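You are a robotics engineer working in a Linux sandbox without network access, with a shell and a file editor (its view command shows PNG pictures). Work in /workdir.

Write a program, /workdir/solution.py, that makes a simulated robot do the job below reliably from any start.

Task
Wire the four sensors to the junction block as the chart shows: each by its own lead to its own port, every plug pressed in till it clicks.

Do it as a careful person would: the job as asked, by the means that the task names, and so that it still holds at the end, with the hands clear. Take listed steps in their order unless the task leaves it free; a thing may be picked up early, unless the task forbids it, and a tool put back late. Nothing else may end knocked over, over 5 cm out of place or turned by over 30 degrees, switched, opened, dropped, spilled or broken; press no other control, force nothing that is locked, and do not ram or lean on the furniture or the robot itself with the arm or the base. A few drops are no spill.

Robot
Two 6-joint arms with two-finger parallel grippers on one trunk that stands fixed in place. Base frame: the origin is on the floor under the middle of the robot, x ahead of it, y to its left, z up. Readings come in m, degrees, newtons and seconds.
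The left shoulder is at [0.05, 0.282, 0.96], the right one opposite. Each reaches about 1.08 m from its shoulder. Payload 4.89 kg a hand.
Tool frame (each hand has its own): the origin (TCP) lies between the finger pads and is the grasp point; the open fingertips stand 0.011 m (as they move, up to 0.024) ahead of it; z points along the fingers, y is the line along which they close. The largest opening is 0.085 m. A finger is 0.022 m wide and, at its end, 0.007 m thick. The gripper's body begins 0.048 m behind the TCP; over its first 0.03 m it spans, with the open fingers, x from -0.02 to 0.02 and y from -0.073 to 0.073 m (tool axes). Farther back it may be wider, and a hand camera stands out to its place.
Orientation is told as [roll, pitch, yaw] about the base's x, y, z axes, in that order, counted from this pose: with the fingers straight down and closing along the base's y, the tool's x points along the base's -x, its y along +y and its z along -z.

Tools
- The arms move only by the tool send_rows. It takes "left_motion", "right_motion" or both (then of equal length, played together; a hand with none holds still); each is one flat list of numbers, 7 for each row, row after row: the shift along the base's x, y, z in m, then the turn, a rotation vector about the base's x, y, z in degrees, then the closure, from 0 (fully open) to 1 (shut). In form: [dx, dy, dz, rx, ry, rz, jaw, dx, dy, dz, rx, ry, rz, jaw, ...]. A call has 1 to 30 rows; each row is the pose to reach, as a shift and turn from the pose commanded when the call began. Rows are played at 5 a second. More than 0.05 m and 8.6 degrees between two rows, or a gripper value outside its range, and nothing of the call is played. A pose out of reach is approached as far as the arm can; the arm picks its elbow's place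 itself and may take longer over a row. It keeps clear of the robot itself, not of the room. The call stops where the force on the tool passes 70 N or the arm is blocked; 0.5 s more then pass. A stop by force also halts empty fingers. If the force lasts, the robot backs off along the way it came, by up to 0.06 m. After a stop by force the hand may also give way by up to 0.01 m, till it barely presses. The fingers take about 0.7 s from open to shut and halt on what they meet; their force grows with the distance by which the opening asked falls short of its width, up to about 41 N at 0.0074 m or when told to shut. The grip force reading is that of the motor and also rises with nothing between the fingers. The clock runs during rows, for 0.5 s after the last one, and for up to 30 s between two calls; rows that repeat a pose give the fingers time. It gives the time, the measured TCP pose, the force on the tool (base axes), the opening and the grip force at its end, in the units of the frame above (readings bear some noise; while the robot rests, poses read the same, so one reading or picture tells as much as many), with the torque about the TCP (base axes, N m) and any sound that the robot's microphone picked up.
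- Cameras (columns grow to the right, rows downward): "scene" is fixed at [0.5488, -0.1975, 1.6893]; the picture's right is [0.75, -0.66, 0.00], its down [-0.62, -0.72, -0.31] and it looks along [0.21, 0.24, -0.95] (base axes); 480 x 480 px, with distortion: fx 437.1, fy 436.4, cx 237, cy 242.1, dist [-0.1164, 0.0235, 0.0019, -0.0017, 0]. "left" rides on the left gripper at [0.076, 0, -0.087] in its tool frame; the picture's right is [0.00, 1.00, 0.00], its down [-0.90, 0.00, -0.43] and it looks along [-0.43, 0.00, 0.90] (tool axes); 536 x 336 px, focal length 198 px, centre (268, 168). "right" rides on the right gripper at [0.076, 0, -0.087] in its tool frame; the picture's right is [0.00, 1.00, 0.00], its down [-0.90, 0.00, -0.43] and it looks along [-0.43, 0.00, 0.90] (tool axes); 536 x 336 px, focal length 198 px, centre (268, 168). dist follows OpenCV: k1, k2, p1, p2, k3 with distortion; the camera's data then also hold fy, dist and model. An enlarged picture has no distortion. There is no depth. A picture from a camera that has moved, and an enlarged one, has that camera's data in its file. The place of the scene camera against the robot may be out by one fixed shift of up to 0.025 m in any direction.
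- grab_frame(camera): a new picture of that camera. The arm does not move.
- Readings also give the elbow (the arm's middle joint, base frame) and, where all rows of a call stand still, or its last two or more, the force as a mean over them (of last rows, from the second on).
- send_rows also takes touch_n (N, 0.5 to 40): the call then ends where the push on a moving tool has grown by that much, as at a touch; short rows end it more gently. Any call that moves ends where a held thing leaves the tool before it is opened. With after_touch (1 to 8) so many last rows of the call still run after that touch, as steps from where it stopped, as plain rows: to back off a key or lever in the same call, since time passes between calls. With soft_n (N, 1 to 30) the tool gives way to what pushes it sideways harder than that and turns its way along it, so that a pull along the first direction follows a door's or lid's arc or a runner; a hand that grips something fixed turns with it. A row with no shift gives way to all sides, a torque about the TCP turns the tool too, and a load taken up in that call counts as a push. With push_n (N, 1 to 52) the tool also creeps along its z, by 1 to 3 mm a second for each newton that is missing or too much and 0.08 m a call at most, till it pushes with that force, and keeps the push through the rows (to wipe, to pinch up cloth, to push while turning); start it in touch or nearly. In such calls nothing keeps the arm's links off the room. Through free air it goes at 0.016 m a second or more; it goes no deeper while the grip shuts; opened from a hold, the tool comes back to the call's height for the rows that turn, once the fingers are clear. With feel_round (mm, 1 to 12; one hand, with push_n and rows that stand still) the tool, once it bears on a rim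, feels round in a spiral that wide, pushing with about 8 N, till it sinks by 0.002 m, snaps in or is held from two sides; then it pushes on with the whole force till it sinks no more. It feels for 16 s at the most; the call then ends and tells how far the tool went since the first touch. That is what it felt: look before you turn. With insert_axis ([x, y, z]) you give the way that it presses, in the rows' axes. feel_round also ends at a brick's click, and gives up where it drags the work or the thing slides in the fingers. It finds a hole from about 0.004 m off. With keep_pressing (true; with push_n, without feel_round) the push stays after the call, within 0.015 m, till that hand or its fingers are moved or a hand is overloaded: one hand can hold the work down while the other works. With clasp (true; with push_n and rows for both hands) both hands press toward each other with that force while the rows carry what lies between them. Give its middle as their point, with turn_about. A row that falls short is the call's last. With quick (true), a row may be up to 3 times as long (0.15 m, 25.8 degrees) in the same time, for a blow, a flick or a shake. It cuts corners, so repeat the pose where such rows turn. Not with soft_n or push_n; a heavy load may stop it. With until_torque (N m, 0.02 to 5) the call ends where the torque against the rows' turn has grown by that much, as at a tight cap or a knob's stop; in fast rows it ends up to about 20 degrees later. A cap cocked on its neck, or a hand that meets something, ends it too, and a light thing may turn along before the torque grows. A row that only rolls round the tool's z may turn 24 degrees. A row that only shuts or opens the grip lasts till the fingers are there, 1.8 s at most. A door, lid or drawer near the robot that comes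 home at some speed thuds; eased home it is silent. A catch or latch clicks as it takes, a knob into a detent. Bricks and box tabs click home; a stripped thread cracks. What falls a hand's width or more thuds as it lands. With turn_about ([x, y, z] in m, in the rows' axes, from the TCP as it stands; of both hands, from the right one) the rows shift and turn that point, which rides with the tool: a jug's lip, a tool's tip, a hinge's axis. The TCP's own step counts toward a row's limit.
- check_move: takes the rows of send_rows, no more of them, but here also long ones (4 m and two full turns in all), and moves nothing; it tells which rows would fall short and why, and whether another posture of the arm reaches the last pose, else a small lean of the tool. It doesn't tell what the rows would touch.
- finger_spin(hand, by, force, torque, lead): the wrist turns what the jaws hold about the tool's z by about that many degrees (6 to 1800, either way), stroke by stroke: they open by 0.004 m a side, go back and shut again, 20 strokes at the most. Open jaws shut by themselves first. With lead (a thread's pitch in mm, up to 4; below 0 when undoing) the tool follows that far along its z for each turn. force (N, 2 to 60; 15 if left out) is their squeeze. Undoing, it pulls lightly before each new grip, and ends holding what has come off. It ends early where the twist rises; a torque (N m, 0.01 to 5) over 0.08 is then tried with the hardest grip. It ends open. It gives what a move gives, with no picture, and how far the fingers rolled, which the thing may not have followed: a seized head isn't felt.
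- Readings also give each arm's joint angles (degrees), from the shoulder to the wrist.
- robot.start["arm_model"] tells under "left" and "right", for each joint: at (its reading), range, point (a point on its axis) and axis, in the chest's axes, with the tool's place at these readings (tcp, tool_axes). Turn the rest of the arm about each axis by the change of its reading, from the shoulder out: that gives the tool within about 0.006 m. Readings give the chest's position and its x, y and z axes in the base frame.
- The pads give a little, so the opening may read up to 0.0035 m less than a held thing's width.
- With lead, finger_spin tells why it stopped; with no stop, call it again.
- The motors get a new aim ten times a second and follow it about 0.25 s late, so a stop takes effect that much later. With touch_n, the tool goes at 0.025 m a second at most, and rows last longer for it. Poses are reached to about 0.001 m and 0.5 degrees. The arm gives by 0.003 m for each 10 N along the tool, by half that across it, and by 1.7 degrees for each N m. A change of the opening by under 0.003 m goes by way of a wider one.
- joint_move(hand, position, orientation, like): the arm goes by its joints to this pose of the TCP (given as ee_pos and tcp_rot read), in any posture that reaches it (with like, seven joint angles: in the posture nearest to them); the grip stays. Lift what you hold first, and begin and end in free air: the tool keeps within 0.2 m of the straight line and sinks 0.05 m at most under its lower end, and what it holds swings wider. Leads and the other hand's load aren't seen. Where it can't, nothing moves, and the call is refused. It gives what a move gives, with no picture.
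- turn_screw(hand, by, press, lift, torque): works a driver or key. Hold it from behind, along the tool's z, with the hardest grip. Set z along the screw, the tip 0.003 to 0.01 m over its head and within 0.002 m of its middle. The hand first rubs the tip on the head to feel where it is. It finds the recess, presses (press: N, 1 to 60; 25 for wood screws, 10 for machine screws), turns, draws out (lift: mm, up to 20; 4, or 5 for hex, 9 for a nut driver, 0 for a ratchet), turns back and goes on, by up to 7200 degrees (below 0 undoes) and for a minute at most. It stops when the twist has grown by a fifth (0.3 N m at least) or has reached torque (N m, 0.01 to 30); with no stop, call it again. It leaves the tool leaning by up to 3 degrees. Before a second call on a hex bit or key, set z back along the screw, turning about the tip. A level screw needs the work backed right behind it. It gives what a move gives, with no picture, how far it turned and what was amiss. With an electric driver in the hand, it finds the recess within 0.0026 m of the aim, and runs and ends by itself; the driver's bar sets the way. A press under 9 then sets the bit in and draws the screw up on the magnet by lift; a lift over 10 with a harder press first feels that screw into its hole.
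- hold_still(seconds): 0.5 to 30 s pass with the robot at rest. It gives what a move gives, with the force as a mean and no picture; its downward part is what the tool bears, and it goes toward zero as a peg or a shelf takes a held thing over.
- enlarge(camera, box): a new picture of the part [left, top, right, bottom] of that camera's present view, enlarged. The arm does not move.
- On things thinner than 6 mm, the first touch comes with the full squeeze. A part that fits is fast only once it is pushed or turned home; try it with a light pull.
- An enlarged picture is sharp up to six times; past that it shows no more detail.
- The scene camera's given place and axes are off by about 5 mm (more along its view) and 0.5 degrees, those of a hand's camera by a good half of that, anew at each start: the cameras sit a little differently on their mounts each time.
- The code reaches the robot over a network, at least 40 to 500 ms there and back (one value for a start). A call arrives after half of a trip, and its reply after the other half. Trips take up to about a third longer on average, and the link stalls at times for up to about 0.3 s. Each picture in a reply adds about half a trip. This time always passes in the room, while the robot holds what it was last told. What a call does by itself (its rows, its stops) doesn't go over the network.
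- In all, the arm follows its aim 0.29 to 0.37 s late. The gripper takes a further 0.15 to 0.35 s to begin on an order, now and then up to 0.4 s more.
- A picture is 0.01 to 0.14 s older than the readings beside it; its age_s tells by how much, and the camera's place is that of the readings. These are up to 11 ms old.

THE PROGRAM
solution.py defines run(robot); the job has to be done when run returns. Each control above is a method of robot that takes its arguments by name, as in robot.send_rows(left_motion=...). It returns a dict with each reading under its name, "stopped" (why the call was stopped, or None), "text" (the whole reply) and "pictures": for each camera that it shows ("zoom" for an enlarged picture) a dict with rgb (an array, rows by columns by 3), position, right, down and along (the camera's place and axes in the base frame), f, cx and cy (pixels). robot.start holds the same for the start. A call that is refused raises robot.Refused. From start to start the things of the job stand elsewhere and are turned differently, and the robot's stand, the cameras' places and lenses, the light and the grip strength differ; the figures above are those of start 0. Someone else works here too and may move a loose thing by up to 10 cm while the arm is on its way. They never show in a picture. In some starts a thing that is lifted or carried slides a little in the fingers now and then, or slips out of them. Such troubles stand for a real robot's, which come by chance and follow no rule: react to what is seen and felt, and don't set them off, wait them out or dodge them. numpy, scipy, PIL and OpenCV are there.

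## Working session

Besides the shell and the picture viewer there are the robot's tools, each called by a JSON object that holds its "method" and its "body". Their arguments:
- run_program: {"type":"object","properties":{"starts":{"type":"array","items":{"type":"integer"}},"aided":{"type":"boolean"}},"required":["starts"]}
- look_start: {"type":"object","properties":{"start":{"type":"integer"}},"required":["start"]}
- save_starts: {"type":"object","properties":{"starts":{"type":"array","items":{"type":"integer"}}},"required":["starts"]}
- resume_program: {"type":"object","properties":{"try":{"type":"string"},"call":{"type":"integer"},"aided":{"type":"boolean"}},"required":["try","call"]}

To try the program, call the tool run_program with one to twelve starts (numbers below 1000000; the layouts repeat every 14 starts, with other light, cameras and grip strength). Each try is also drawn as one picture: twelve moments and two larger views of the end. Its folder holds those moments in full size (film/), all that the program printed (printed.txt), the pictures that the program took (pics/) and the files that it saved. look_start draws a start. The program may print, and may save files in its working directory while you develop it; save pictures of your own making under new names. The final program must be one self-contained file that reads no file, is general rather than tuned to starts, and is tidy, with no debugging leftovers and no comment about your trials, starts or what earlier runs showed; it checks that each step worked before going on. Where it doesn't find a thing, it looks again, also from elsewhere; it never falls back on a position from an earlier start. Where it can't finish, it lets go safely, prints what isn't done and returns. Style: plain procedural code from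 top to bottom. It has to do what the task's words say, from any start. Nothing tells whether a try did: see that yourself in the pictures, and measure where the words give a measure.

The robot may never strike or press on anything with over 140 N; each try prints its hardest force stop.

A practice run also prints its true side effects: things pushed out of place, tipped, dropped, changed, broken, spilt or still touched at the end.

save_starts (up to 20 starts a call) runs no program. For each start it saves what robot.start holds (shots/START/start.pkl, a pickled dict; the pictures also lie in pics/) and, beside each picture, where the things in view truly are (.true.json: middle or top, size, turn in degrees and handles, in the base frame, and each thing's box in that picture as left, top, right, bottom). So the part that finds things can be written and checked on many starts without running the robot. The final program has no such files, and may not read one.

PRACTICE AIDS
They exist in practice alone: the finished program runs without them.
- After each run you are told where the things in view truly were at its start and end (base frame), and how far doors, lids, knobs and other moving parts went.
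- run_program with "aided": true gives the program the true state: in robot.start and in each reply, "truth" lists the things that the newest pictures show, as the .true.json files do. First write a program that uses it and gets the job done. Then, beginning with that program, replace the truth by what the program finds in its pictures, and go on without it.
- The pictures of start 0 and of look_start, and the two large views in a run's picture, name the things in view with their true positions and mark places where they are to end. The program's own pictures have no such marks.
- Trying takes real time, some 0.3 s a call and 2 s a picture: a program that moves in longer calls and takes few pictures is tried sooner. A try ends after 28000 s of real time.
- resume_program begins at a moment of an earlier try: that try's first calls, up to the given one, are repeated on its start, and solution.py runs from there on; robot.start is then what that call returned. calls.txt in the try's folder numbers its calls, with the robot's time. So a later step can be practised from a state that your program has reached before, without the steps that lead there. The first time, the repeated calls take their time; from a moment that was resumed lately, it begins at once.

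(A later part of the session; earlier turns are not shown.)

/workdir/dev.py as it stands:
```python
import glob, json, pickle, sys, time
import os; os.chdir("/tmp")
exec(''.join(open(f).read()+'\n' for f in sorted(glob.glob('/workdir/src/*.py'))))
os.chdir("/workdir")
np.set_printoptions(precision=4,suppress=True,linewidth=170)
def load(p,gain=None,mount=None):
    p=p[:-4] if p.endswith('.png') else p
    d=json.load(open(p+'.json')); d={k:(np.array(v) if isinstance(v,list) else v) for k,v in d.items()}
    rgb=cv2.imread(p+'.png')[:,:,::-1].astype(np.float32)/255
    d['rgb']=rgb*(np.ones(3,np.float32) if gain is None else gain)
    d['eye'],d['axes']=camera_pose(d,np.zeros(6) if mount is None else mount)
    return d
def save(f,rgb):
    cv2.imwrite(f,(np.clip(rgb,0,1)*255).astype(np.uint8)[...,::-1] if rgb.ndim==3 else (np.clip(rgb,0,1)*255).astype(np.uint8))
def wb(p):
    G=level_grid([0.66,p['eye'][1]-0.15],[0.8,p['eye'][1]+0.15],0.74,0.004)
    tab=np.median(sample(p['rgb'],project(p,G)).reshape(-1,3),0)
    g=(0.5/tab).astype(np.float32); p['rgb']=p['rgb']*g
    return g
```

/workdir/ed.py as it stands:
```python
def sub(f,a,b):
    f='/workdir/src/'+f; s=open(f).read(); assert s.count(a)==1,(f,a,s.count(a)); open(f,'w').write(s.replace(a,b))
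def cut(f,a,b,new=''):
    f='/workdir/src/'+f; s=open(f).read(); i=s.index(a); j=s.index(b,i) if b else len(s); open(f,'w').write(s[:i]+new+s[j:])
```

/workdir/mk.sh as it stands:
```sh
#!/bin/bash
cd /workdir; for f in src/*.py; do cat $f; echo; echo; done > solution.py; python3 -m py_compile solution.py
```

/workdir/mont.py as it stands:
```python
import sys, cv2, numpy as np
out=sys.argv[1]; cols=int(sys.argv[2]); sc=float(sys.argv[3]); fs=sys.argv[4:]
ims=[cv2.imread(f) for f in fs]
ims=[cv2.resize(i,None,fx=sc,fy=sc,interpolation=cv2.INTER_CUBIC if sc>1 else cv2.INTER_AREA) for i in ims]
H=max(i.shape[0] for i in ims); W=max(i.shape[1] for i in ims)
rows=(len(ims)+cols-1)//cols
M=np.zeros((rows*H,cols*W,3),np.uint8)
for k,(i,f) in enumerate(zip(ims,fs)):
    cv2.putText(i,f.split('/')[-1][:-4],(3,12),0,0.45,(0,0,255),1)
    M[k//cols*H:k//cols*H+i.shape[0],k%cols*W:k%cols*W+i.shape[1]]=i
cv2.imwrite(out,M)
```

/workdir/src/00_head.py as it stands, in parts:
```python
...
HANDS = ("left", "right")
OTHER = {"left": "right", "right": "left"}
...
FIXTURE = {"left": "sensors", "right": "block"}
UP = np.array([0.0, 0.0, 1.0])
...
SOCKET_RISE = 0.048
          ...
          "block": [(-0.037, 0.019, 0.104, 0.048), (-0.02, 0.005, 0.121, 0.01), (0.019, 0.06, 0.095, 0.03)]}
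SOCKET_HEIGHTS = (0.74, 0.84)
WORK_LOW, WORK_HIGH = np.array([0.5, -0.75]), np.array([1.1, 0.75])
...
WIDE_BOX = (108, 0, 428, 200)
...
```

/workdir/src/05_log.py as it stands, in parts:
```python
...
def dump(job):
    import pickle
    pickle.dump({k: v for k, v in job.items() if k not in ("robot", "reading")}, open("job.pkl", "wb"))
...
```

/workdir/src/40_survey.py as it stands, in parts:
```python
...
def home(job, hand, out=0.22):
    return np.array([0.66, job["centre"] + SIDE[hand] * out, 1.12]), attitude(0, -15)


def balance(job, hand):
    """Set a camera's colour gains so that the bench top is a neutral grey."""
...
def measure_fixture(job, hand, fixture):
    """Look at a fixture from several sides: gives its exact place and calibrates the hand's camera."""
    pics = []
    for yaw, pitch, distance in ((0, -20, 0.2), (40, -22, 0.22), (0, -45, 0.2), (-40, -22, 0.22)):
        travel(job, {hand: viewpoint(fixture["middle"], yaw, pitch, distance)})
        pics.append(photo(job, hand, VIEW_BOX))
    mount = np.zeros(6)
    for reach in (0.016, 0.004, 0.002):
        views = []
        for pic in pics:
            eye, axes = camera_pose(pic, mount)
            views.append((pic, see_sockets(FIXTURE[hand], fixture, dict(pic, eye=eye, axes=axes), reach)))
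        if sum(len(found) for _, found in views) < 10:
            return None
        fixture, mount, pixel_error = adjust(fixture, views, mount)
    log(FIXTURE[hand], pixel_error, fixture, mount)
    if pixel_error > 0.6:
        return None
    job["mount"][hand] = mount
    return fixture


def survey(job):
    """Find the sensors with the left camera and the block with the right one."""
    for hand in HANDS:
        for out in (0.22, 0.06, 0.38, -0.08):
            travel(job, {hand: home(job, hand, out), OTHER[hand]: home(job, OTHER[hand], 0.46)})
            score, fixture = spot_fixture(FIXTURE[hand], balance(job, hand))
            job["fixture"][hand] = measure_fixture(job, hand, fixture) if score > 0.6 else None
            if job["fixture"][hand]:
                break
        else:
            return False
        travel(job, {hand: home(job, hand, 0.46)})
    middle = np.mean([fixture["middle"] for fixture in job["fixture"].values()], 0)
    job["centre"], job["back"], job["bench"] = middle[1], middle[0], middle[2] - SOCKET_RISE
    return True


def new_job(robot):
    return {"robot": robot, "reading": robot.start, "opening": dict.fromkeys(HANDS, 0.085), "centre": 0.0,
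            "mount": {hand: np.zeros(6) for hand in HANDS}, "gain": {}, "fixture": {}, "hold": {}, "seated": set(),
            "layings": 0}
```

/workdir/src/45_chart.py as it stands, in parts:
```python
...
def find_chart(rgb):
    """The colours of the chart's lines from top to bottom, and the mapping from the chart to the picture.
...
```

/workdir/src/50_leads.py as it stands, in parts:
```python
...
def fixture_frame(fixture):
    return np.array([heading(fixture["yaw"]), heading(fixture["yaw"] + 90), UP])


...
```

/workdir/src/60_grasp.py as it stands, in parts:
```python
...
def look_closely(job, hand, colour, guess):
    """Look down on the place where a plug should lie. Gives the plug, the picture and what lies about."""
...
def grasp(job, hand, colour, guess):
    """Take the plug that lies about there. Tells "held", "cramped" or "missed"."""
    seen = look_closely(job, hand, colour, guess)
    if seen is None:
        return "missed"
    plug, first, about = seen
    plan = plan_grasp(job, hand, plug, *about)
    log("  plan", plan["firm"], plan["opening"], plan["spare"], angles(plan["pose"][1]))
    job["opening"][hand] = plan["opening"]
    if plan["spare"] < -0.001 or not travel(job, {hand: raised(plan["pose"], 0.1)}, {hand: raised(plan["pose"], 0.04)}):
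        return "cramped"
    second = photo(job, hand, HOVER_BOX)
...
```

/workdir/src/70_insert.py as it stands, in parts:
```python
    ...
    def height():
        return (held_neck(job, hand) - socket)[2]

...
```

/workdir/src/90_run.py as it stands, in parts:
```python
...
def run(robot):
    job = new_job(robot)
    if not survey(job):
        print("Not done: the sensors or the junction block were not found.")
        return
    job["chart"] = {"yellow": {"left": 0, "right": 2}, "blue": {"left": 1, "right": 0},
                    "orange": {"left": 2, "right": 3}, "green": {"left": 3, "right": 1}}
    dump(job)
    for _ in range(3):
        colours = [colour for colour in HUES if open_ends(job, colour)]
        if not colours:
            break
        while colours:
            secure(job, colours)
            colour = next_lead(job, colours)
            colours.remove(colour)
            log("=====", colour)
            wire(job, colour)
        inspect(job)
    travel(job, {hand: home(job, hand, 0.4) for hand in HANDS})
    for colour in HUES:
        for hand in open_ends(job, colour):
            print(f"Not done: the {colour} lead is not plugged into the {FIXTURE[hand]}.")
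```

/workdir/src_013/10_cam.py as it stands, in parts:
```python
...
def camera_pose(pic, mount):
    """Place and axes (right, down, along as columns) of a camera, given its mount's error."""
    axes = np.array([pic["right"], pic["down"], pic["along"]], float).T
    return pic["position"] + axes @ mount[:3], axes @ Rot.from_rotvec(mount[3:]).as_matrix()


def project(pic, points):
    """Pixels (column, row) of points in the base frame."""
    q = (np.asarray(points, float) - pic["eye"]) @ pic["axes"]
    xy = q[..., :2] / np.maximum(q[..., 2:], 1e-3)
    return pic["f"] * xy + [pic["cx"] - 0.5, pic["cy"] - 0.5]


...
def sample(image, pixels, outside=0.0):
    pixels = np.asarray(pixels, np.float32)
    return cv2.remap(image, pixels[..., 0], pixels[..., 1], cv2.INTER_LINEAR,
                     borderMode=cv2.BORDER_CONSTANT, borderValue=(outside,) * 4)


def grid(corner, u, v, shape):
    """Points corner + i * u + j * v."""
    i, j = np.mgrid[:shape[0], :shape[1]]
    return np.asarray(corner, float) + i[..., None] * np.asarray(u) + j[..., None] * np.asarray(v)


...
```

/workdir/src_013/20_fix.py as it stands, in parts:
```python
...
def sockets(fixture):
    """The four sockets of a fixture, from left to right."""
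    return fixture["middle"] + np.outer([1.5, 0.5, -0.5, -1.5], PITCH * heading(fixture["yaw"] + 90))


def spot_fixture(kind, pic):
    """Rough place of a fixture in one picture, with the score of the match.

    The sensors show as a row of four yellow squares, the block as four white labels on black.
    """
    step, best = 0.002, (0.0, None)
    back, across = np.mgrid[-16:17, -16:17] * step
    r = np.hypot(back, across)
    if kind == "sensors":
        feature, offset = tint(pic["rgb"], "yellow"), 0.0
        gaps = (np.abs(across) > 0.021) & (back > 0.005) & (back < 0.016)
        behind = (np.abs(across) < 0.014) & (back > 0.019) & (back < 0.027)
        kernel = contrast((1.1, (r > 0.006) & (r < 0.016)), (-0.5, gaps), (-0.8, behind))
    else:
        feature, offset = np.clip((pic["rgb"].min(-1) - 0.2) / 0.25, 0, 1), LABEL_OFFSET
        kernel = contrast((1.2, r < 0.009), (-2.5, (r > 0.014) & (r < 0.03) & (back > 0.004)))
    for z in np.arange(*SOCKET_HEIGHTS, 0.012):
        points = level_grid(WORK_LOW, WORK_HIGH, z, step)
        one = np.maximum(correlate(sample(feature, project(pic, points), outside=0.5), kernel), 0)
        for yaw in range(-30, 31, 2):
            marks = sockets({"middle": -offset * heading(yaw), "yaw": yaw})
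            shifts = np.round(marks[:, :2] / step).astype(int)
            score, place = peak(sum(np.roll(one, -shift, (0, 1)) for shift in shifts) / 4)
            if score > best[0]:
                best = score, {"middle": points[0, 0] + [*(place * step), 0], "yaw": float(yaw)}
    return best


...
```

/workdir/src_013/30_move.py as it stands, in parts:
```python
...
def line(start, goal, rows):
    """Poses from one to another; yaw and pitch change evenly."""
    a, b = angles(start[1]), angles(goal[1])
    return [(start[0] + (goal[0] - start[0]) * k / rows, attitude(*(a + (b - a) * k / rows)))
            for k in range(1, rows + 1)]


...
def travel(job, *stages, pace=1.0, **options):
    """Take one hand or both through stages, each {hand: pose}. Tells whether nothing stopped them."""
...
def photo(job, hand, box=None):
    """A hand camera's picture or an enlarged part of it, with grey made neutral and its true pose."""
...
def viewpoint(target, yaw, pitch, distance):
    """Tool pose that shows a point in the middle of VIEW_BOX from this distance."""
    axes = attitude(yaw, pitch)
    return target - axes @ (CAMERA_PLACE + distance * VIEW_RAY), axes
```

View /workdir/v/a.png

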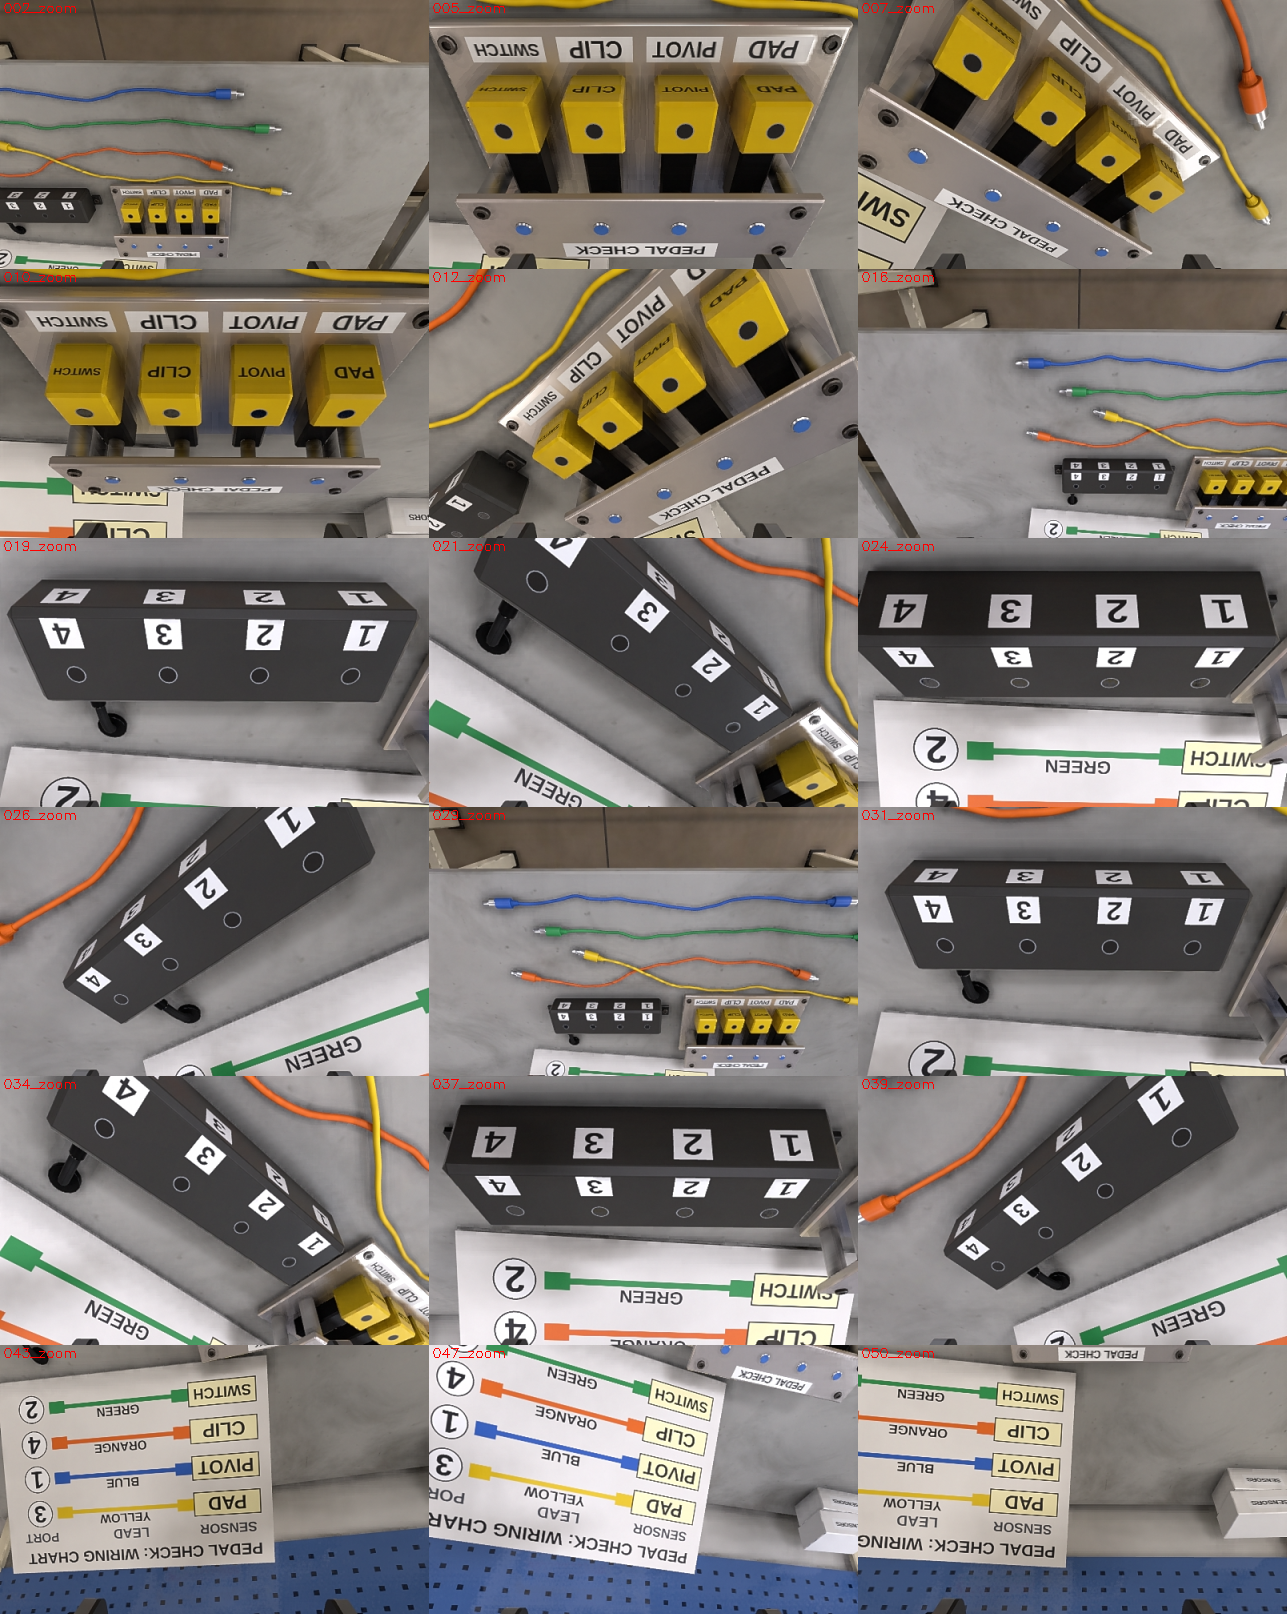

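```bash
cd /workdir && fs=""; for s in 21 23 26 33; do fs="$fs $(ls runs/020_start$s/pics/*zoom.png | tail -3)"; done; python3 mont.py v/a.png 3 0.8 $fs; cat runs/020_start17/pics/043_zoom.json; grep -h -E "^(sensors|block)" runs/*/log.txt | cut -c1-20 | sort | uniq | awk '{print $1,$2}' | tr '\n' ' '
```

```text
{"position": [0.7421, 0.0879, 1.2041], "right": [0.2056, 0.9787, 0.0002], "down": [0.4386, -0.0923, 0.8939], "along": [0.8748, -0.1836, -0.4482], "f": 395.2, "cx": 268.0, "cy": 264.0, "age_s": 0.027}block 0.0342 block 0.0401 block 0.047 block 0.0476 block 0.0514 block 0.0552 block 0.0583 block 0.0647 block 0.0675 block 0.0684 block 0.0762 block 0.0764 block 0.0773 block 0.0786 block 0.0798 block 0.101 block 0.1205 block 0.1402 block 0.7177 sensors 0.0434 sensors 0.0458 sensors 0.0476 sensors 0.0648 sensors 0.0673 sensors 0.0699 sensors 0.0746 sensors 0.0778 sensors 0.0839 sensors 0.0912 sensors 0.0922 sensors 0.099 sensors 0.1026 sensors 0.1042 sensors 0.1199 sensors 0.1227 sensors 0.1279 sensors 0.2048 
```

View /workdir/v/a.png

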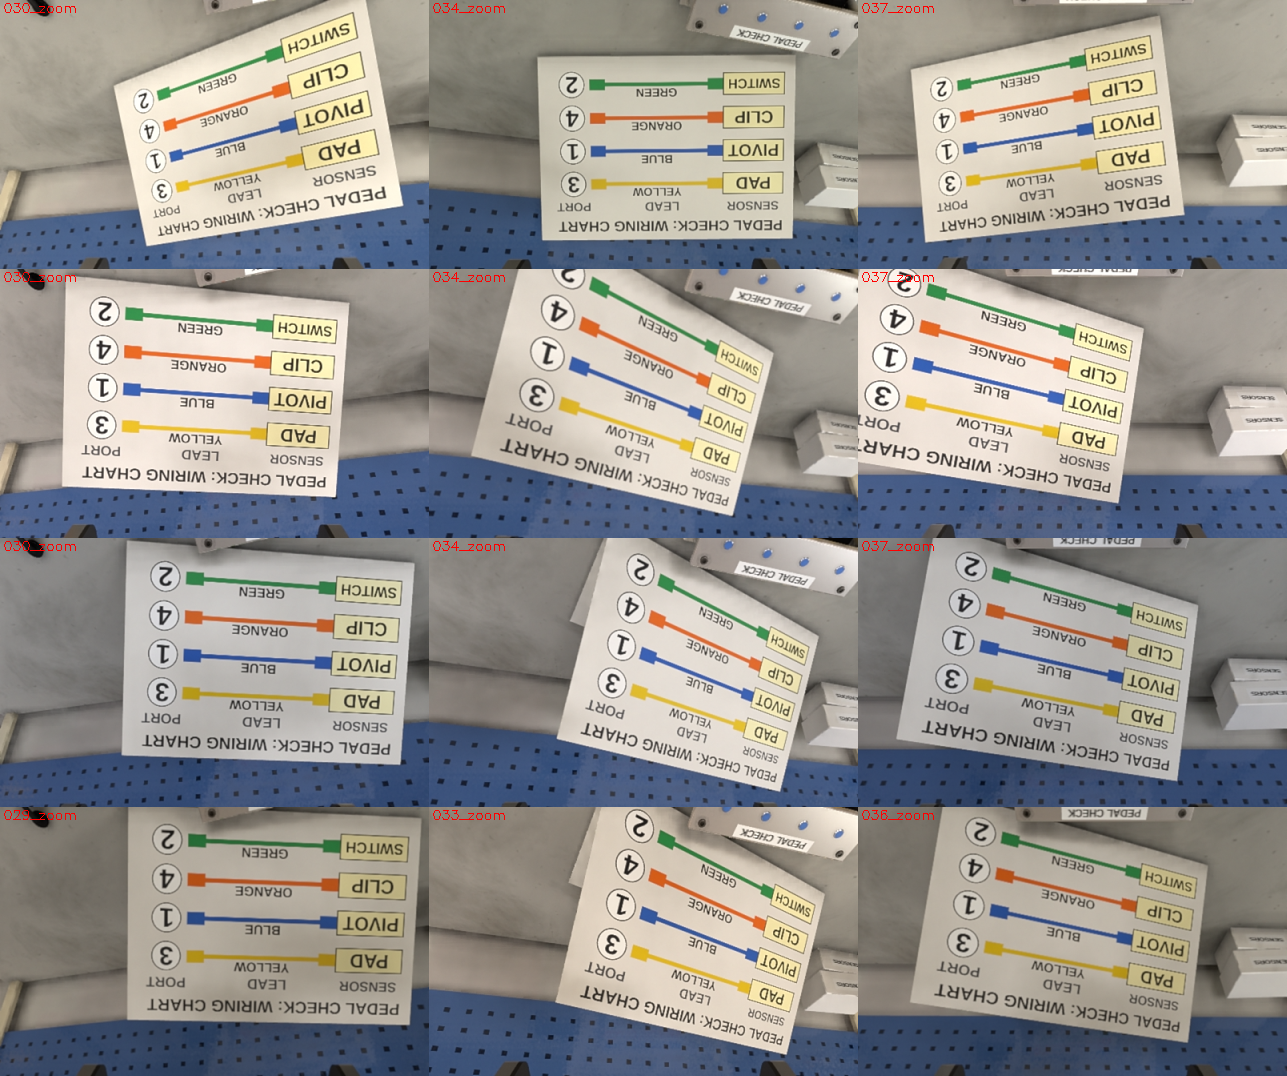

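```bash
cd /workdir && cat > t10.py <<'EOF'
exec(open('dev.py').read())
ims=[]
for s in (17,21,23,26,33):
    j=pickle.load(open(f'runs/020_start{s}/job.pkl','rb'))
    fs=sorted(glob.glob(f'runs/020_start{s}/pics/*zoom.png'))
    for f,h in zip(fs[-3:],('left','right','left')):
        p=load(f,j['gain'][h],j['mount'][h]); r=find_chart(p['rgb']); print(s,f[-12:],r and r[0])
        if r and f==fs[-3]:
            G=grid([-0.6,-0.6],[0,0.015],[0.004,0],(280,500))
            ch=sample(p['rgb'],cv2.perspectiveTransform(G,r[1]))
    row=[]
    for h,f,z in (('left',fs[1],0.003-SOCKET_RISE),('right',fs[-7],0)):
        p=load(f,j['gain'][h],j['mount'][h]); fx=j['fixture'][h]; F=fixture_frame(fx)
        G=grid(fx['middle']+0.0*F[0]+0.108*F[1]+z*UP,-0.0004*F[0],-0.0004*F[1],(140,540))
        row.append(sample(p['rgb'],project(p,G)))
    ims.append(np.hstack([ch,np.vstack(row)]))
save('v/a.png',np.vstack(ims[:4]))
EOF
python3 t10.py
```

```text
17 043_zoom.png ['yellow', 'blue', 'orange', 'green']
17 047_zoom.png ['yellow', 'blue', 'orange', 'green']
17 050_zoom.png ['yellow', 'blue', 'orange', 'green']
21 030_zoom.png ['yellow', 'blue', 'orange', 'green']
21 034_zoom.png ['yellow', 'blue', 'orange', 'green']
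21 037_zoom.png ['yellow', 'blue', 'orange', 'green']
23 030_zoom.png ['yellow', 'blue', 'orange', 'green']
23 034_zoom.png ['yellow', 'blue', 'orange', 'green']
23 037_zoom.png ['yellow', 'blue', 'orange', 'green']
26 030_zoom.png ['yellow', 'blue', 'orange', 'green']
26 034_zoom.png ['yellow', 'blue', 'orange', 'green']
26 037_zoom.png ['yellow', 'blue', 'orange', 'green']
33 029_zoom.png ['yellow', 'blue', 'orange', 'green']
33 033_zoom.png ['yellow', 'blue', 'orange', 'green']
33 036_zoom.png ['yellow', 'blue', 'orange', 'green']
```

View /workdir/v/a.png

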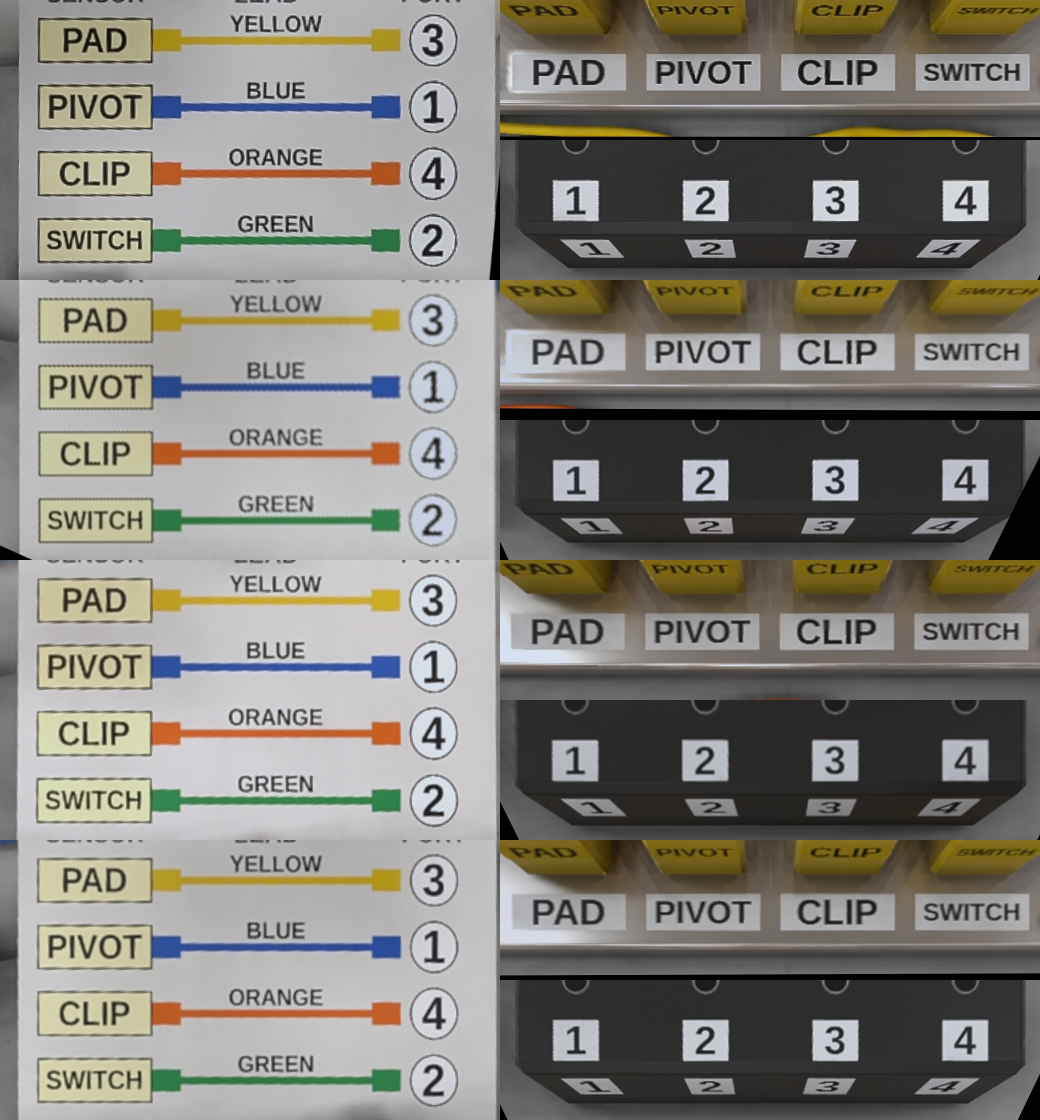

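```bash
cd /workdir && cat > t11.py <<'EOF'
exec(open('dev.py').read())
ims=[]
for s in (17,21,23,26,33):
    j=pickle.load(open(f'runs/020_start{s}/job.pkl','rb'))
    fs=sorted(glob.glob(f'runs/020_start{s}/pics/*zoom.png'))
    row=[]
    for h,f,x in (('left',fs[3],-0.018),('right',fs[-5],-0.037)):
        p=load(f,j['gain'][h],j['mount'][h]); fx=j['fixture'][h]; F=fixture_frame(fx)
        G=grid(fx['middle']+x*F[0]+0.108*F[1],-0.0004*F[2],-0.0004*F[1],(120,540))
        im=sample(p['rgb'],project(p,G)); im[::25,::5]=(1,0,0); im[::5,75::130]=(0,1,0)
        row.append(im)
    ims.append(np.hstack(row))
save('v/a.png',np.vstack(ims))
EOF
python3 t11.py
```

```text
(no output)
```

View /workdir/v/a.png

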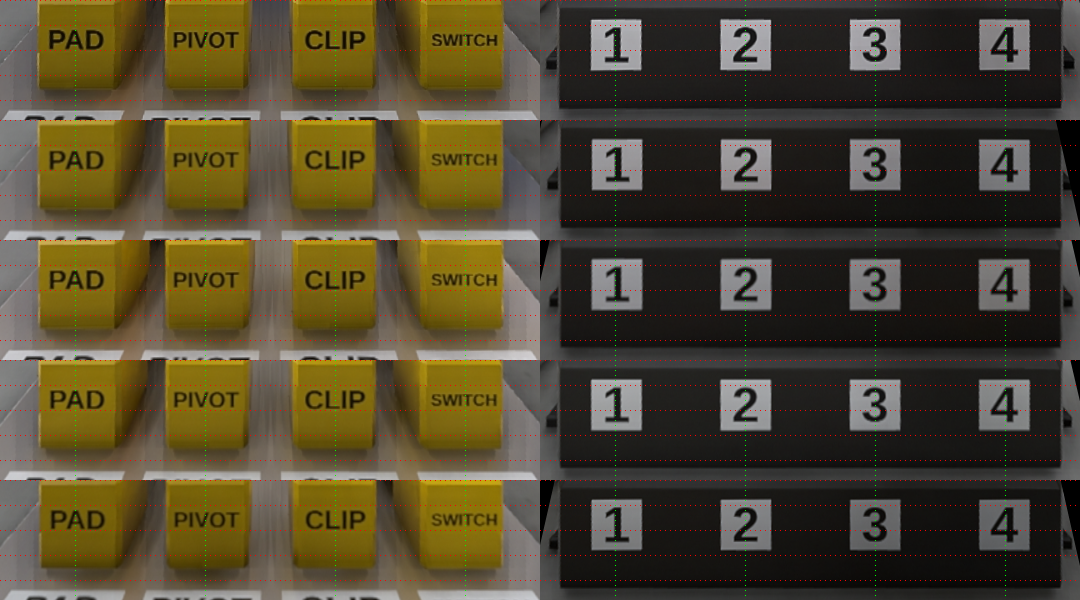

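```bash
cd /workdir && cat >> src/45_chart.py <<'EOF'


def lettering(rgb, pixels):
    """The dark letters at these pixels, brought to one size so that the product of two tells how alike they are."""
    grey = sample(rgb[..., :2].mean(-1), pixels, outside=0.001)
    ink = np.clip(0.8 - grey / max(np.percentile(grey, 75), 0.001), 1e-6, 0.4)
    cells = np.moveaxis(np.indices(ink.shape)[::-1], 0, -1)
    middle = np.average(cells, (0, 1), ink)
    spread = np.sqrt(np.average((cells - middle) ** 2, (0, 1), ink))
    shape = sample(ink, middle + spread * grid([-2.4, -2.4], [0, 0.1], [0.1, 0], (49, 49)))
    shape = cv2.GaussianBlur(shape, (0, 0), 1.0)
    return (shape - shape.mean()).ravel() / (49 * shape.std() + 1e-9)


def read_labels(kind, fixture, pic):
    """The lettering on the front of each sensor or under each port, from left to right."""
    ahead, down, half_width, half_height = LABELS[kind]
    back, left, _ = fixture_frame(fixture)
    patch = grid(half_width * left + half_height * UP, -half_height / 30 * UP, -half_width / 50 * left, (61, 101))
    return [lettering(pic["rgb"], project(pic, socket - ahead * back - down * UP + patch)) for socket in sockets(fixture)]


def match_chart(job, rgb):
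    """For each colour on the chart, the socket of each hand's fixture that is named at that end of its line."""
    found = find_chart(rgb)
    if found is None:
        return None
    colours, mapping = found
    chart = {colour: {} for colour in colours}
    for hand, (middle, half_width) in CHART_COLUMNS.items():
        patch = grid([middle - half_width, -0.24], [0, 0.008], [half_width / 50, 0], (61, 101))
        names = [lettering(rgb, cv2.perspectiveTransform(patch + [0, k], mapping)) for k in range(4)]
        alike = np.array(names) @ np.array(job["labels"][hand]).T
        order = linear_sum_assignment(alike, maximize=True)[1]
        log(alike.round(2).tolist())
        if np.any(order != alike.argmax(1)) or alike.max(1).min() < 0.6:
            return None
        for colour, k in zip(colours, order):
            chart[colour][hand] = int(k)
    return chart


def read_chart(job):
    """Look at the chart behind the fixtures, from several places if need be."""
    for hand, aside, yaw, pitch in (("left", 0, -10, -38), ("right", 0, 10, -38), ("left", 0.15, 0, -32), ("right", -0.15, 0, -32)):
        target = np.array([job["back"] + 0.27, job["centre"] + aside, job["bench"] + 0.11])
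        travel(job, {OTHER[hand]: home(job, OTHER[hand], 0.46)}, {hand: viewpoint(target, yaw, pitch, 0.55)})
        job["chart"] = match_chart(job, photo(job, hand, WIDE_BOX)["rgb"])
        if job["chart"]:
            return True
    return False
EOF
python3 - <<'EOF'
from ed import *
sub('00_head.py','SOCKET_HEIGHTS =','''# The label on the front under each socket: how far ahead and down, half width and half height.
LABELS = {"sensors": (0.018, 0.016, 0.0145, 0.0075), "block": (0.037, 0.018, 0.008, 0.0085)}
# Middle and half width of the chart's names and numbers, in lengths of its coloured lines.
CHART_COLUMNS = {"left": (-0.225, 0.205), "right": (1.13, 0.058)}
SOCKET_HEIGHTS =''')
sub('20_fix.py','def spot_fixture(kind, pic):','def spot_fixture(kind, pic, heights):')
sub('20_fix.py','for z in np.arange(*SOCKET_HEIGHTS, 0.012):','for z in heights:')
sub('00_head.py','SOCKET_HEIGHTS = (0.74, 0.84)','SOCKET_HEIGHTS = np.arange(0.74, 0.84, 0.012)')
sub('40_survey.py','''    if pixel_error > 0.6:
        return None
    job["mount"][hand] = mount
''','''    if pixel_error > 0.45 or np.linalg.norm(mount[:3]) > 0.016:
        return None
    job["mount"][hand] = mount
    eye, axes = camera_pose(pics[2], mount)
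    job["labels"][hand] = read_labels(FIXTURE[hand], fixture, dict(pics[2], eye=eye, axes=axes))
''')
sub('40_survey.py','''    """Look at a fixture from several sides: gives its exact place and calibrates the hand's camera."""''','''    """Look at a fixture from several sides: gives its exact place, reads its labels and calibrates the camera."""''')
sub('40_survey.py','''    for hand in HANDS:
        for out in (0.22, 0.06, 0.38, -0.08):''','''    heights = SOCKET_HEIGHTS
    for hand in HANDS:
        for out in (0.22, 0.06, 0.38, -0.08):''')
sub('40_survey.py','balance(job, hand))\n','balance(job, hand), heights)\n')
sub('40_survey.py','''        travel(job, {hand: home(job, hand, 0.46)})
''','''        heights = job["fixture"][hand]["middle"][2:]
        travel(job, {hand: home(job, hand, 0.46)})
''')
sub('40_survey.py','"fixture": {}, "hold": {}, "seated": set(),\n            "layings": 0}','"fixture": {}, "labels": {}, "hold": {},\n            "seated": set(), "layings": 0}')
cut('90_run.py','    job["chart"] = {"yellow"','    dump(job)','''    if not read_chart(job):
        print("Not done: the chart could not be read.")
        return
    log(job["chart"])
''')
EOF
cat > t10.py <<'EOF'
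exec(open('dev.py').read())
log=print
for s in (17,21,23,26,33):
    j=pickle.load(open(f'runs/020_start{s}/job.pkl','rb'))
    fs=sorted(glob.glob(f'runs/020_start{s}/pics/*zoom.png'))
    j['labels']={h:read_labels(FIXTURE[h],j['fixture'][h],load(f,j['gain'][h],j['mount'][h])) for h,f in (('left',fs[3]),('right',fs[-5]))}
    for f,h in zip(fs[-3:],('left','right','left')):
        p=load(f,j['gain'][h],j['mount'][h]); r=match_chart(j,p['rgb']); print(s,f[-12:],r and [(c[0],*v.values()) for c,v in r.items()])
EOF
python3 t10.py
cat > t12.py <<'EOF'
exec(open('dev.py').read())
for d in sorted(glob.glob('runs/0[12][0-9]_start*')):
    if not os.path.exists(d+'/job.pkl') or d[5:8] in ('014','015','016','018','019'): continue
    j=pickle.load(open(d+'/job.pkl','rb'))
    fs=sorted(glob.glob(d+'/pics/*zoom.png'))
    try:
        p=load(fs[5],j['gain']['right']); sc,fx=spot_fixture('block',p,j['fixture']['left']['middle'][2:])
        p=load(fs[0],j['gain']['left']); sc2,fx2=spot_fixture('sensors',p,SOCKET_HEIGHTS)
        print(d,round(sc,2),fx['middle']-j['fixture']['right']['middle'],fx['yaw'],round(sc2,2),fx2['middle']-j['fixture']['left']['middle'])
    except Exception as e: print(d,e)
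EOF
python3 t12.py
```

```text
[[0.9900000095367432, 0.6299999952316284, 0.4699999988079071, 0.6700000166893005], [0.6499999761581421, 0.9900000095367432, 0.5799999833106995, 0.6100000143051147], [0.44999998807907104, 0.5600000023841858, 0.9800000190734863, 0.550000011920929], [0.6600000262260437, 0.6100000143051147, 0.5600000023841858, 0.9700000286102295]]
[[0.6100000143051147, 0.699999988079071, 1.0, 0.4300000071525574], [0.9900000095367432, 0.5600000023841858, 0.6200000047683716, 0.4399999976158142], [0.4399999976158142, 0.3700000047683716, 0.4699999988079071, 1.0], [0.5600000023841858, 0.9900000095367432, 0.699999988079071, 0.36000001430511475]]
17 043_zoom.png [('y', 0, 2), ('b', 1, 0), ('o', 2, 3), ('g', 3, 1)]
[[0.8199999928474426, 0.5899999737739563, 0.4000000059604645, 0.6499999761581421], [0.6299999952316284, 0.9399999976158142, 0.550000011920929, 0.6399999856948853], [0.44999998807907104, 0.5299999713897705, 0.8899999856948853, 0.5099999904632568], [0.6600000262260437, 0.5899999737739563, 0.5699999928474426, 0.9300000071525574]]
[[0.6100000143051147, 0.6800000071525574, 0.9900000095367432, 0.4300000071525574], [1.0, 0.550000011920929, 0.6200000047683716, 0.4099999964237213], [0.46000000834465027, 0.38999998569488525, 0.47999998927116394, 0.9900000095367432], [0.550000011920929, 0.6399999856948853, 0.6399999856948853, 0.5799999833106995]]
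17 047_zoom.png [('y', 0, 2), ('b', 1, 0), ('o', 2, 3), ('g', 3, 1)]
[[0.9900000095367432, 0.6499999761581421, 0.4699999988079071, 0.6600000262260437], [0.6399999856948853, 0.6800000071525574, 0.5, 0.5600000023841858], [0.44999998807907104, 0.5600000023841858, 0.9900000095367432, 0.5400000214576721], [0.6000000238418579, 0.6499999761581421, 0.5299999713897705, 0.8100000023841858]]
[[0.550000011920929, 0.6399999856948853, 0.6399999856948853, 0.5799999833106995], [0.550000011920929, 0.6399999856948853, 0.6399999856948853, 0.5799999833106995], [0.550000011920929, 0.6399999856948853, 0.6399999856948853, 0.5799999833106995], [0.550000011920929, 0.6399999856948853, 0.6399999856948853, 0.5799999833106995]]
17 050_zoom.png None
[[0.9800000190734863, 0.6100000143051147, 0.44999998807907104, 0.6200000047683716], [0.6100000143051147, 0.9599999785423279, 0.5600000023841858, 0.5699999928474426], [0.41999998688697815, 0.5600000023841858, 0.9900000095367432, 0.44999998807907104], [0.6200000047683716, 0.5899999737739563, 0.5299999713897705, 0.9100000262260437]]
[[0.6200000047683716, 0.6899999976158142, 0.9800000190734863, 0.41999998688697815], [0.9800000190734863, 0.5400000214576721, 0.5799999833106995, 0.4300000071525574], [0.46000000834465027, 0.3799999952316284, 0.47999998927116394, 0.9800000190734863], [0.49000000953674316, 0.9700000286102295, 0.6700000166893005, 0.3100000023841858]]
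21 030_zoom.png [('y', 0, 2), ('b', 1, 0), ('o', 2, 3), ('g', 3, 1)]
[[0.9900000095367432, 0.6000000238418579, 0.4300000071525574, 0.6000000238418579], [0.6200000047683716, 0.9800000190734863, 0.5600000023841858, 0.550000011920929], [0.4300000071525574, 0.550000011920929, 0.9599999785423279, 0.4399999976158142], [0.6200000047683716, 0.5899999737739563, 0.5400000214576721, 0.9100000262260437]]
[[0.6000000238418579, 0.6899999976158142, 0.9900000095367432, 0.4399999976158142], [0.9900000095367432, 0.550000011920929, 0.6100000143051147, 0.41999998688697815], [0.4399999976158142, 0.3799999952316284, 0.46000000834465027, 1.0], [0.5600000023841858, 1.0, 0.7099999785423279, 0.36000001430511475]]
21 034_zoom.png [('y', 0, 2), ('b', 1, 0), ('o', 2, 3), ('g', 3, 1)]
[[0.9800000190734863, 0.6100000143051147, 0.4399999976158142, 0.6100000143051147], [0.6100000143051147, 0.9700000286102295, 0.550000011920929, 0.5600000023841858], [0.41999998688697815, 0.5600000023841858, 0.9800000190734863, 0.44999998807907104], [0.6200000047683716, 0.6200000047683716, 0.5299999713897705, 0.9300000071525574]]
[[0.6000000238418579, 0.7099999785423279, 0.9900000095367432, 0.4300000071525574], [0.9900000095367432, 0.550000011920929, 0.6000000238418579, 0.4300000071525574], [0.44999998807907104, 0.3799999952316284, 0.47999998927116394, 0.9900000095367432], [0.5, 0.9800000190734863, 0.6800000071525574, 0.33000001311302185]]
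21 037_zoom.png [('y', 0, 2), ('b', 1, 0), ('o', 2, 3), ('g', 3, 1)]
[[0.949999988079071, 0.6399999856948853, 0.44999998807907104, 0.6499999761581421], [0.5899999737739563, 0.9900000095367432, 0.550000011920929, 0.5600000023841858], [0.46000000834465027, 0.5600000023841858, 0.9300000071525574, 0.49000000953674316], [0.6299999952316284, 0.6399999856948853, 0.550000011920929, 0.9100000262260437]]
[[0.6000000238418579, 0.699999988079071, 1.0, 0.4399999976158142], [0.9900000095367432, 0.5400000214576721, 0.6299999952316284, 0.4399999976158142], [0.44999998807907104, 0.36000001430511475, 0.46000000834465027, 1.0], [0.550000011920929, 0.9900000095367432, 0.6800000071525574, 0.3499999940395355]]
23 030_zoom.png [('y', 0, 2), ('b', 1, 0), ('o', 2, 3), ('g', 3, 1)]
[[0.9800000190734863, 0.6200000047683716, 0.4300000071525574, 0.6200000047683716], [0.6000000238418579, 0.9399999976158142, 0.5299999713897705, 0.5400000214576721], [0.46000000834465027, 0.550000011920929, 0.8399999737739563, 0.47999998927116394], [0.5799999833106995, 0.6000000238418579, 0.5199999809265137, 0.7599999904632568]]
[[0.6100000143051147, 0.6899999976158142, 1.0, 0.4300000071525574], [0.9900000095367432, 0.5400000214576721, 0.6100000143051147, 0.4300000071525574], [0.44999998807907104, 0.3700000047683716, 0.46000000834465027, 1.0], [0.5699999928474426, 0.49000000953674316, 0.5199999809265137, 0.4399999976158142]]
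23 034_zoom.png None
[[0.9700000286102295, 0.6399999856948853, 0.44999998807907104, 0.6499999761581421], [0.5899999737739563, 0.9900000095367432, 0.550000011920929, 0.5600000023841858], [0.44999998807907104, 0.5699999928474426, 0.949999988079071, 0.49000000953674316], [0.6499999761581421, 0.6200000047683716, 0.5400000214576721, 0.8899999856948853]]
[[0.6000000238418579, 0.6899999976158142, 1.0, 0.4399999976158142], [1.0, 0.5299999713897705, 0.6100000143051147, 0.4300000071525574], [0.46000000834465027, 0.3700000047683716, 0.46000000834465027, 1.0], [0.5400000214576721, 1.0, 0.6800000071525574, 0.3499999940395355]]
23 037_zoom.png [('y', 0, 2), ('b', 1, 0), ('o', 2, 3), ('g', 3, 1)]
[[0.9700000286102295, 0.6200000047683716, 0.4699999988079071, 0.6299999952316284], [0.6100000143051147, 0.9599999785423279, 0.5799999833106995, 0.5699999928474426], [0.4399999976158142, 0.5600000023841858, 0.9700000286102295, 0.5099999904632568], [0.6200000047683716, 0.6399999856948853, 0.5400000214576721, 0.9200000166893005]]
[[0.6000000238418579, 0.6899999976158142, 1.0, 0.4300000071525574], [1.0, 0.5299999713897705, 0.5899999737739563, 0.4300000071525574], [0.44999998807907104, 0.36000001430511475, 0.46000000834465027, 1.0], [0.5299999713897705, 0.9900000095367432, 0.6899999976158142, 0.36000001430511475]]
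26 030_zoom.png [('y', 0, 2), ('b', 1, 0), ('o', 2, 3), ('g', 3, 1)]
[[0.9700000286102295, 0.6200000047683716, 0.44999998807907104, 0.6100000143051147], [0.5699999928474426, 0.949999988079071, 0.5600000023841858, 0.550000011920929], [0.4099999964237213, 0.550000011920929, 0.9300000071525574, 0.4699999988079071], [0.6000000238418579, 0.5600000023841858, 0.5199999809265137, 0.949999988079071]]
[[0.6000000238418579, 0.6899999976158142, 1.0, 0.4399999976158142], [1.0, 0.5400000214576721, 0.6000000238418579, 0.4300000071525574], [0.44999998807907104, 0.36000001430511475, 0.46000000834465027, 1.0], [0.5199999809265137, 0.9900000095367432, 0.6800000071525574, 0.3400000035762787]]
26 034_zoom.png [('y', 0, 2), ('b', 1, 0), ('o', 2, 3), ('g', 3, 1)]
[[0.9700000286102295, 0.6200000047683716, 0.44999998807907104, 0.6200000047683716], [0.6200000047683716, 0.9700000286102295, 0.5899999737739563, 0.5699999928474426], [0.4399999976158142, 0.550000011920929, 0.9800000190734863, 0.5], [0.6000000238418579, 0.6299999952316284, 0.5299999713897705, 0.8600000143051147]]
[[0.6100000143051147, 0.6800000071525574, 1.0, 0.44999998807907104], [1.0, 0.5299999713897705, 0.5899999737739563, 0.4300000071525574], [0.44999998807907104, 0.36000001430511475, 0.46000000834465027, 1.0], [0.5299999713897705, 0.9900000095367432, 0.6800000071525574, 0.3499999940395355]]
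26 037_zoom.png [('y', 0, 2), ('b', 1, 0), ('o', 2, 3), ('g', 3, 1)]
[[0.9900000095367432, 0.6100000143051147, 0.44999998807907104, 0.5799999833106995], [0.6100000143051147, 0.9599999785423279, 0.5600000023841858, 0.5099999904632568], [0.4699999988079071, 0.5600000023841858, 0.9900000095367432, 0.44999998807907104], [0.6499999761581421, 0.5899999737739563, 0.5299999713897705, 0.9100000262260437]]
[[0.6100000143051147, 0.6800000071525574, 0.9900000095367432, 0.41999998688697815], [0.9900000095367432, 0.5199999809265137, 0.5799999833106995, 0.4099999964237213], [0.46000000834465027, 0.36000001430511475, 0.4699999988079071, 0.9900000095367432], [0.5400000214576721, 0.9800000190734863, 0.7099999785423279, 0.3499999940395355]]
33 029_zoom.png [('y', 0, 2), ('b', 1, 0), ('o', 2, 3), ('g', 3, 1)]
[[0.9800000190734863, 0.5899999737739563, 0.4300000071525574, 0.5799999833106995], [0.6200000047683716, 0.9399999976158142, 0.5899999737739563, 0.5199999809265137], [0.4699999988079071, 0.550000011920929, 0.9800000190734863, 0.4399999976158142], [0.6399999856948853, 0.5899999737739563, 0.5299999713897705, 0.9200000166893005]]
[[0.6100000143051147, 0.6800000071525574, 1.0, 0.4399999976158142], [1.0, 0.5299999713897705, 0.6000000238418579, 0.4300000071525574], [0.46000000834465027, 0.36000001430511475, 0.4699999988079071, 1.0], [0.5400000214576721, 0.9900000095367432, 0.699999988079071, 0.3499999940395355]]
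33 033_zoom.png [('y', 0, 2), ('b', 1, 0), ('o', 2, 3), ('g', 3, 1)]
[[0.9800000190734863, 0.6200000047683716, 0.4399999976158142, 0.5799999833106995], [0.6000000238418579, 0.9599999785423279, 0.5699999928474426, 0.5400000214576721], [0.4699999988079071, 0.5699999928474426, 0.9900000095367432, 0.4399999976158142], [0.6299999952316284, 0.6299999952316284, 0.5099999904632568, 0.9399999976158142]]
[[0.6100000143051147, 0.6700000166893005, 0.9900000095367432, 0.41999998688697815], [0.9900000095367432, 0.5199999809265137, 0.5899999737739563, 0.41999998688697815], [0.46000000834465027, 0.36000001430511475, 0.4699999988079071, 0.9900000095367432], [0.5199999809265137, 0.9900000095367432, 0.6899999976158142, 0.3400000035762787]]
33 036_zoom.png [('y', 0, 2), ('b', 1, 0), ('o', 2, 3), ('g', 3, 1)]
runs/010_start2 1.11 [ 0.0018  0.0012 -0.0006] 0.0 1.07 [ 0.007  -0.0012 -0.001 ]
runs/011_start1 0.97 [-0.0022 -0.003  -0.0005] 0.0 1.08 [ 0.0094 -0.0006 -0.0122]
runs/011_start2 1.12 [ 0.0025  0.0005 -0.0009] 0.0 1.07 [ 0.0171 -0.0053 -0.0116]
runs/011_start6 1.13 [-0.0029 -0.0085 -0.0013] 0.0 1.09 [ 0.0063  0.0018 -0.0113]
runs/013_start0 1.14 [ 0.0038  0.0006 -0.0006] 0.0 1.08 [ 0.0105  0.0021 -0.0125]
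runs/013_start5 0.96 [-0.0004  0.0017 -0.0012] 0.0 1.01 [ 0.007  -0.0012  0.0001]
runs/013_start8 1.14 [ 0.0047 -0.0002 -0.001 ] 0.0 0.99 [-0.0018  0.0037 -0.0004]
runs/017_start14 1.13 [-0.0023  0.0007 -0.0001] 0.0 1.06 [-0.002  -0.0048 -0.0008]
runs/017_start16 1.05 [-0.0017 -0.0013 -0.0008] 0.0 1.05 [ 0.0029 -0.0036  0.    ]
runs/017_start18 1.09 [-0.001  -0.0031 -0.0003] 0.0 1.05 [ 0.0092 -0.0027 -0.0124]
runs/017_start19 1.05 [-0.0002 -0.0009 -0.0008] 0.0 1.07 [ 0.004   0.0014 -0.    ]
runs/017_start20 1.11 [-0.0038  0.0025 -0.0004] 0.0 1.1 [ 0.0043 -0.0024  0.0001]
runs/017_start22 1.11 [-0.0014  0.0052 -0.0005] 0.0 1.01 [ 0.0018  0.0003 -0.    ]
runs/020_start17 1.01 [-0.0002 -0.0003 -0.0007] 0.0 1.07 [ 0.0061  0.0003 -0.0124]
runs/020_start21 1.1 [ 0.0003 -0.0008  0.0004] 0.0 1.07 [ 0.01    0.0048 -0.0123]
runs/020_start23 1.14 [ 0.0021 -0.0037 -0.0013] 0.0 1.03 [ 0.0061 -0.0077 -0.0115]
runs/020_start26 1.13 [ 0.0051  0.0007 -0.0016] 0.0 1.06 [ 0.0051 -0.0008  0.0002]
runs/020_start33 1.1 [-0.0033 -0.0004 -0.0015] 0.0 1.06 [ 0.0128  0.003  -0.0114]
```

```bash
cd /workdir && python3 - <<'EOF'
from ed import *
sub('45_chart.py','alike.max(1).min() < 0.6','alike.max(1).min() < 0.75')
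sub('45_chart.py','log(alike.round(2).tolist())','log("chart", alike.max(1))')
sub('60_grasp.py','''    seen = look_closely(job, hand, colour, guess)
''','''    if guess["neck"][0] > job["back"] + 0.04:
        return "cramped"
    seen = look_closely(job, hand, colour, guess)
''')
EOF
./mk.sh && tail -30 solution.py
```

```text
            set_down(job, hand)


def run(robot):
    job = new_job(robot)
    if not survey(job):
        print("Not done: the sensors or the junction block were not found.")
        return
    if not read_chart(job):
        print("Not done: the chart could not be read.")
        return
    log(job["chart"])
    dump(job)
    for _ in range(3):
        colours = [colour for colour in HUES if open_ends(job, colour)]
        if not colours:
            break
        while colours:
            secure(job, colours)
            colour = next_lead(job, colours)
            colours.remove(colour)
            log("=====", colour)
            wire(job, colour)
        inspect(job)
    travel(job, {hand: home(job, hand, 0.4) for hand in HANDS})
    for colour in HUES:
        for hand in open_ends(job, colour):
            print(f"Not done: the {colour} lead is not plugged into the {FIXTURE[hand]}.")
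```

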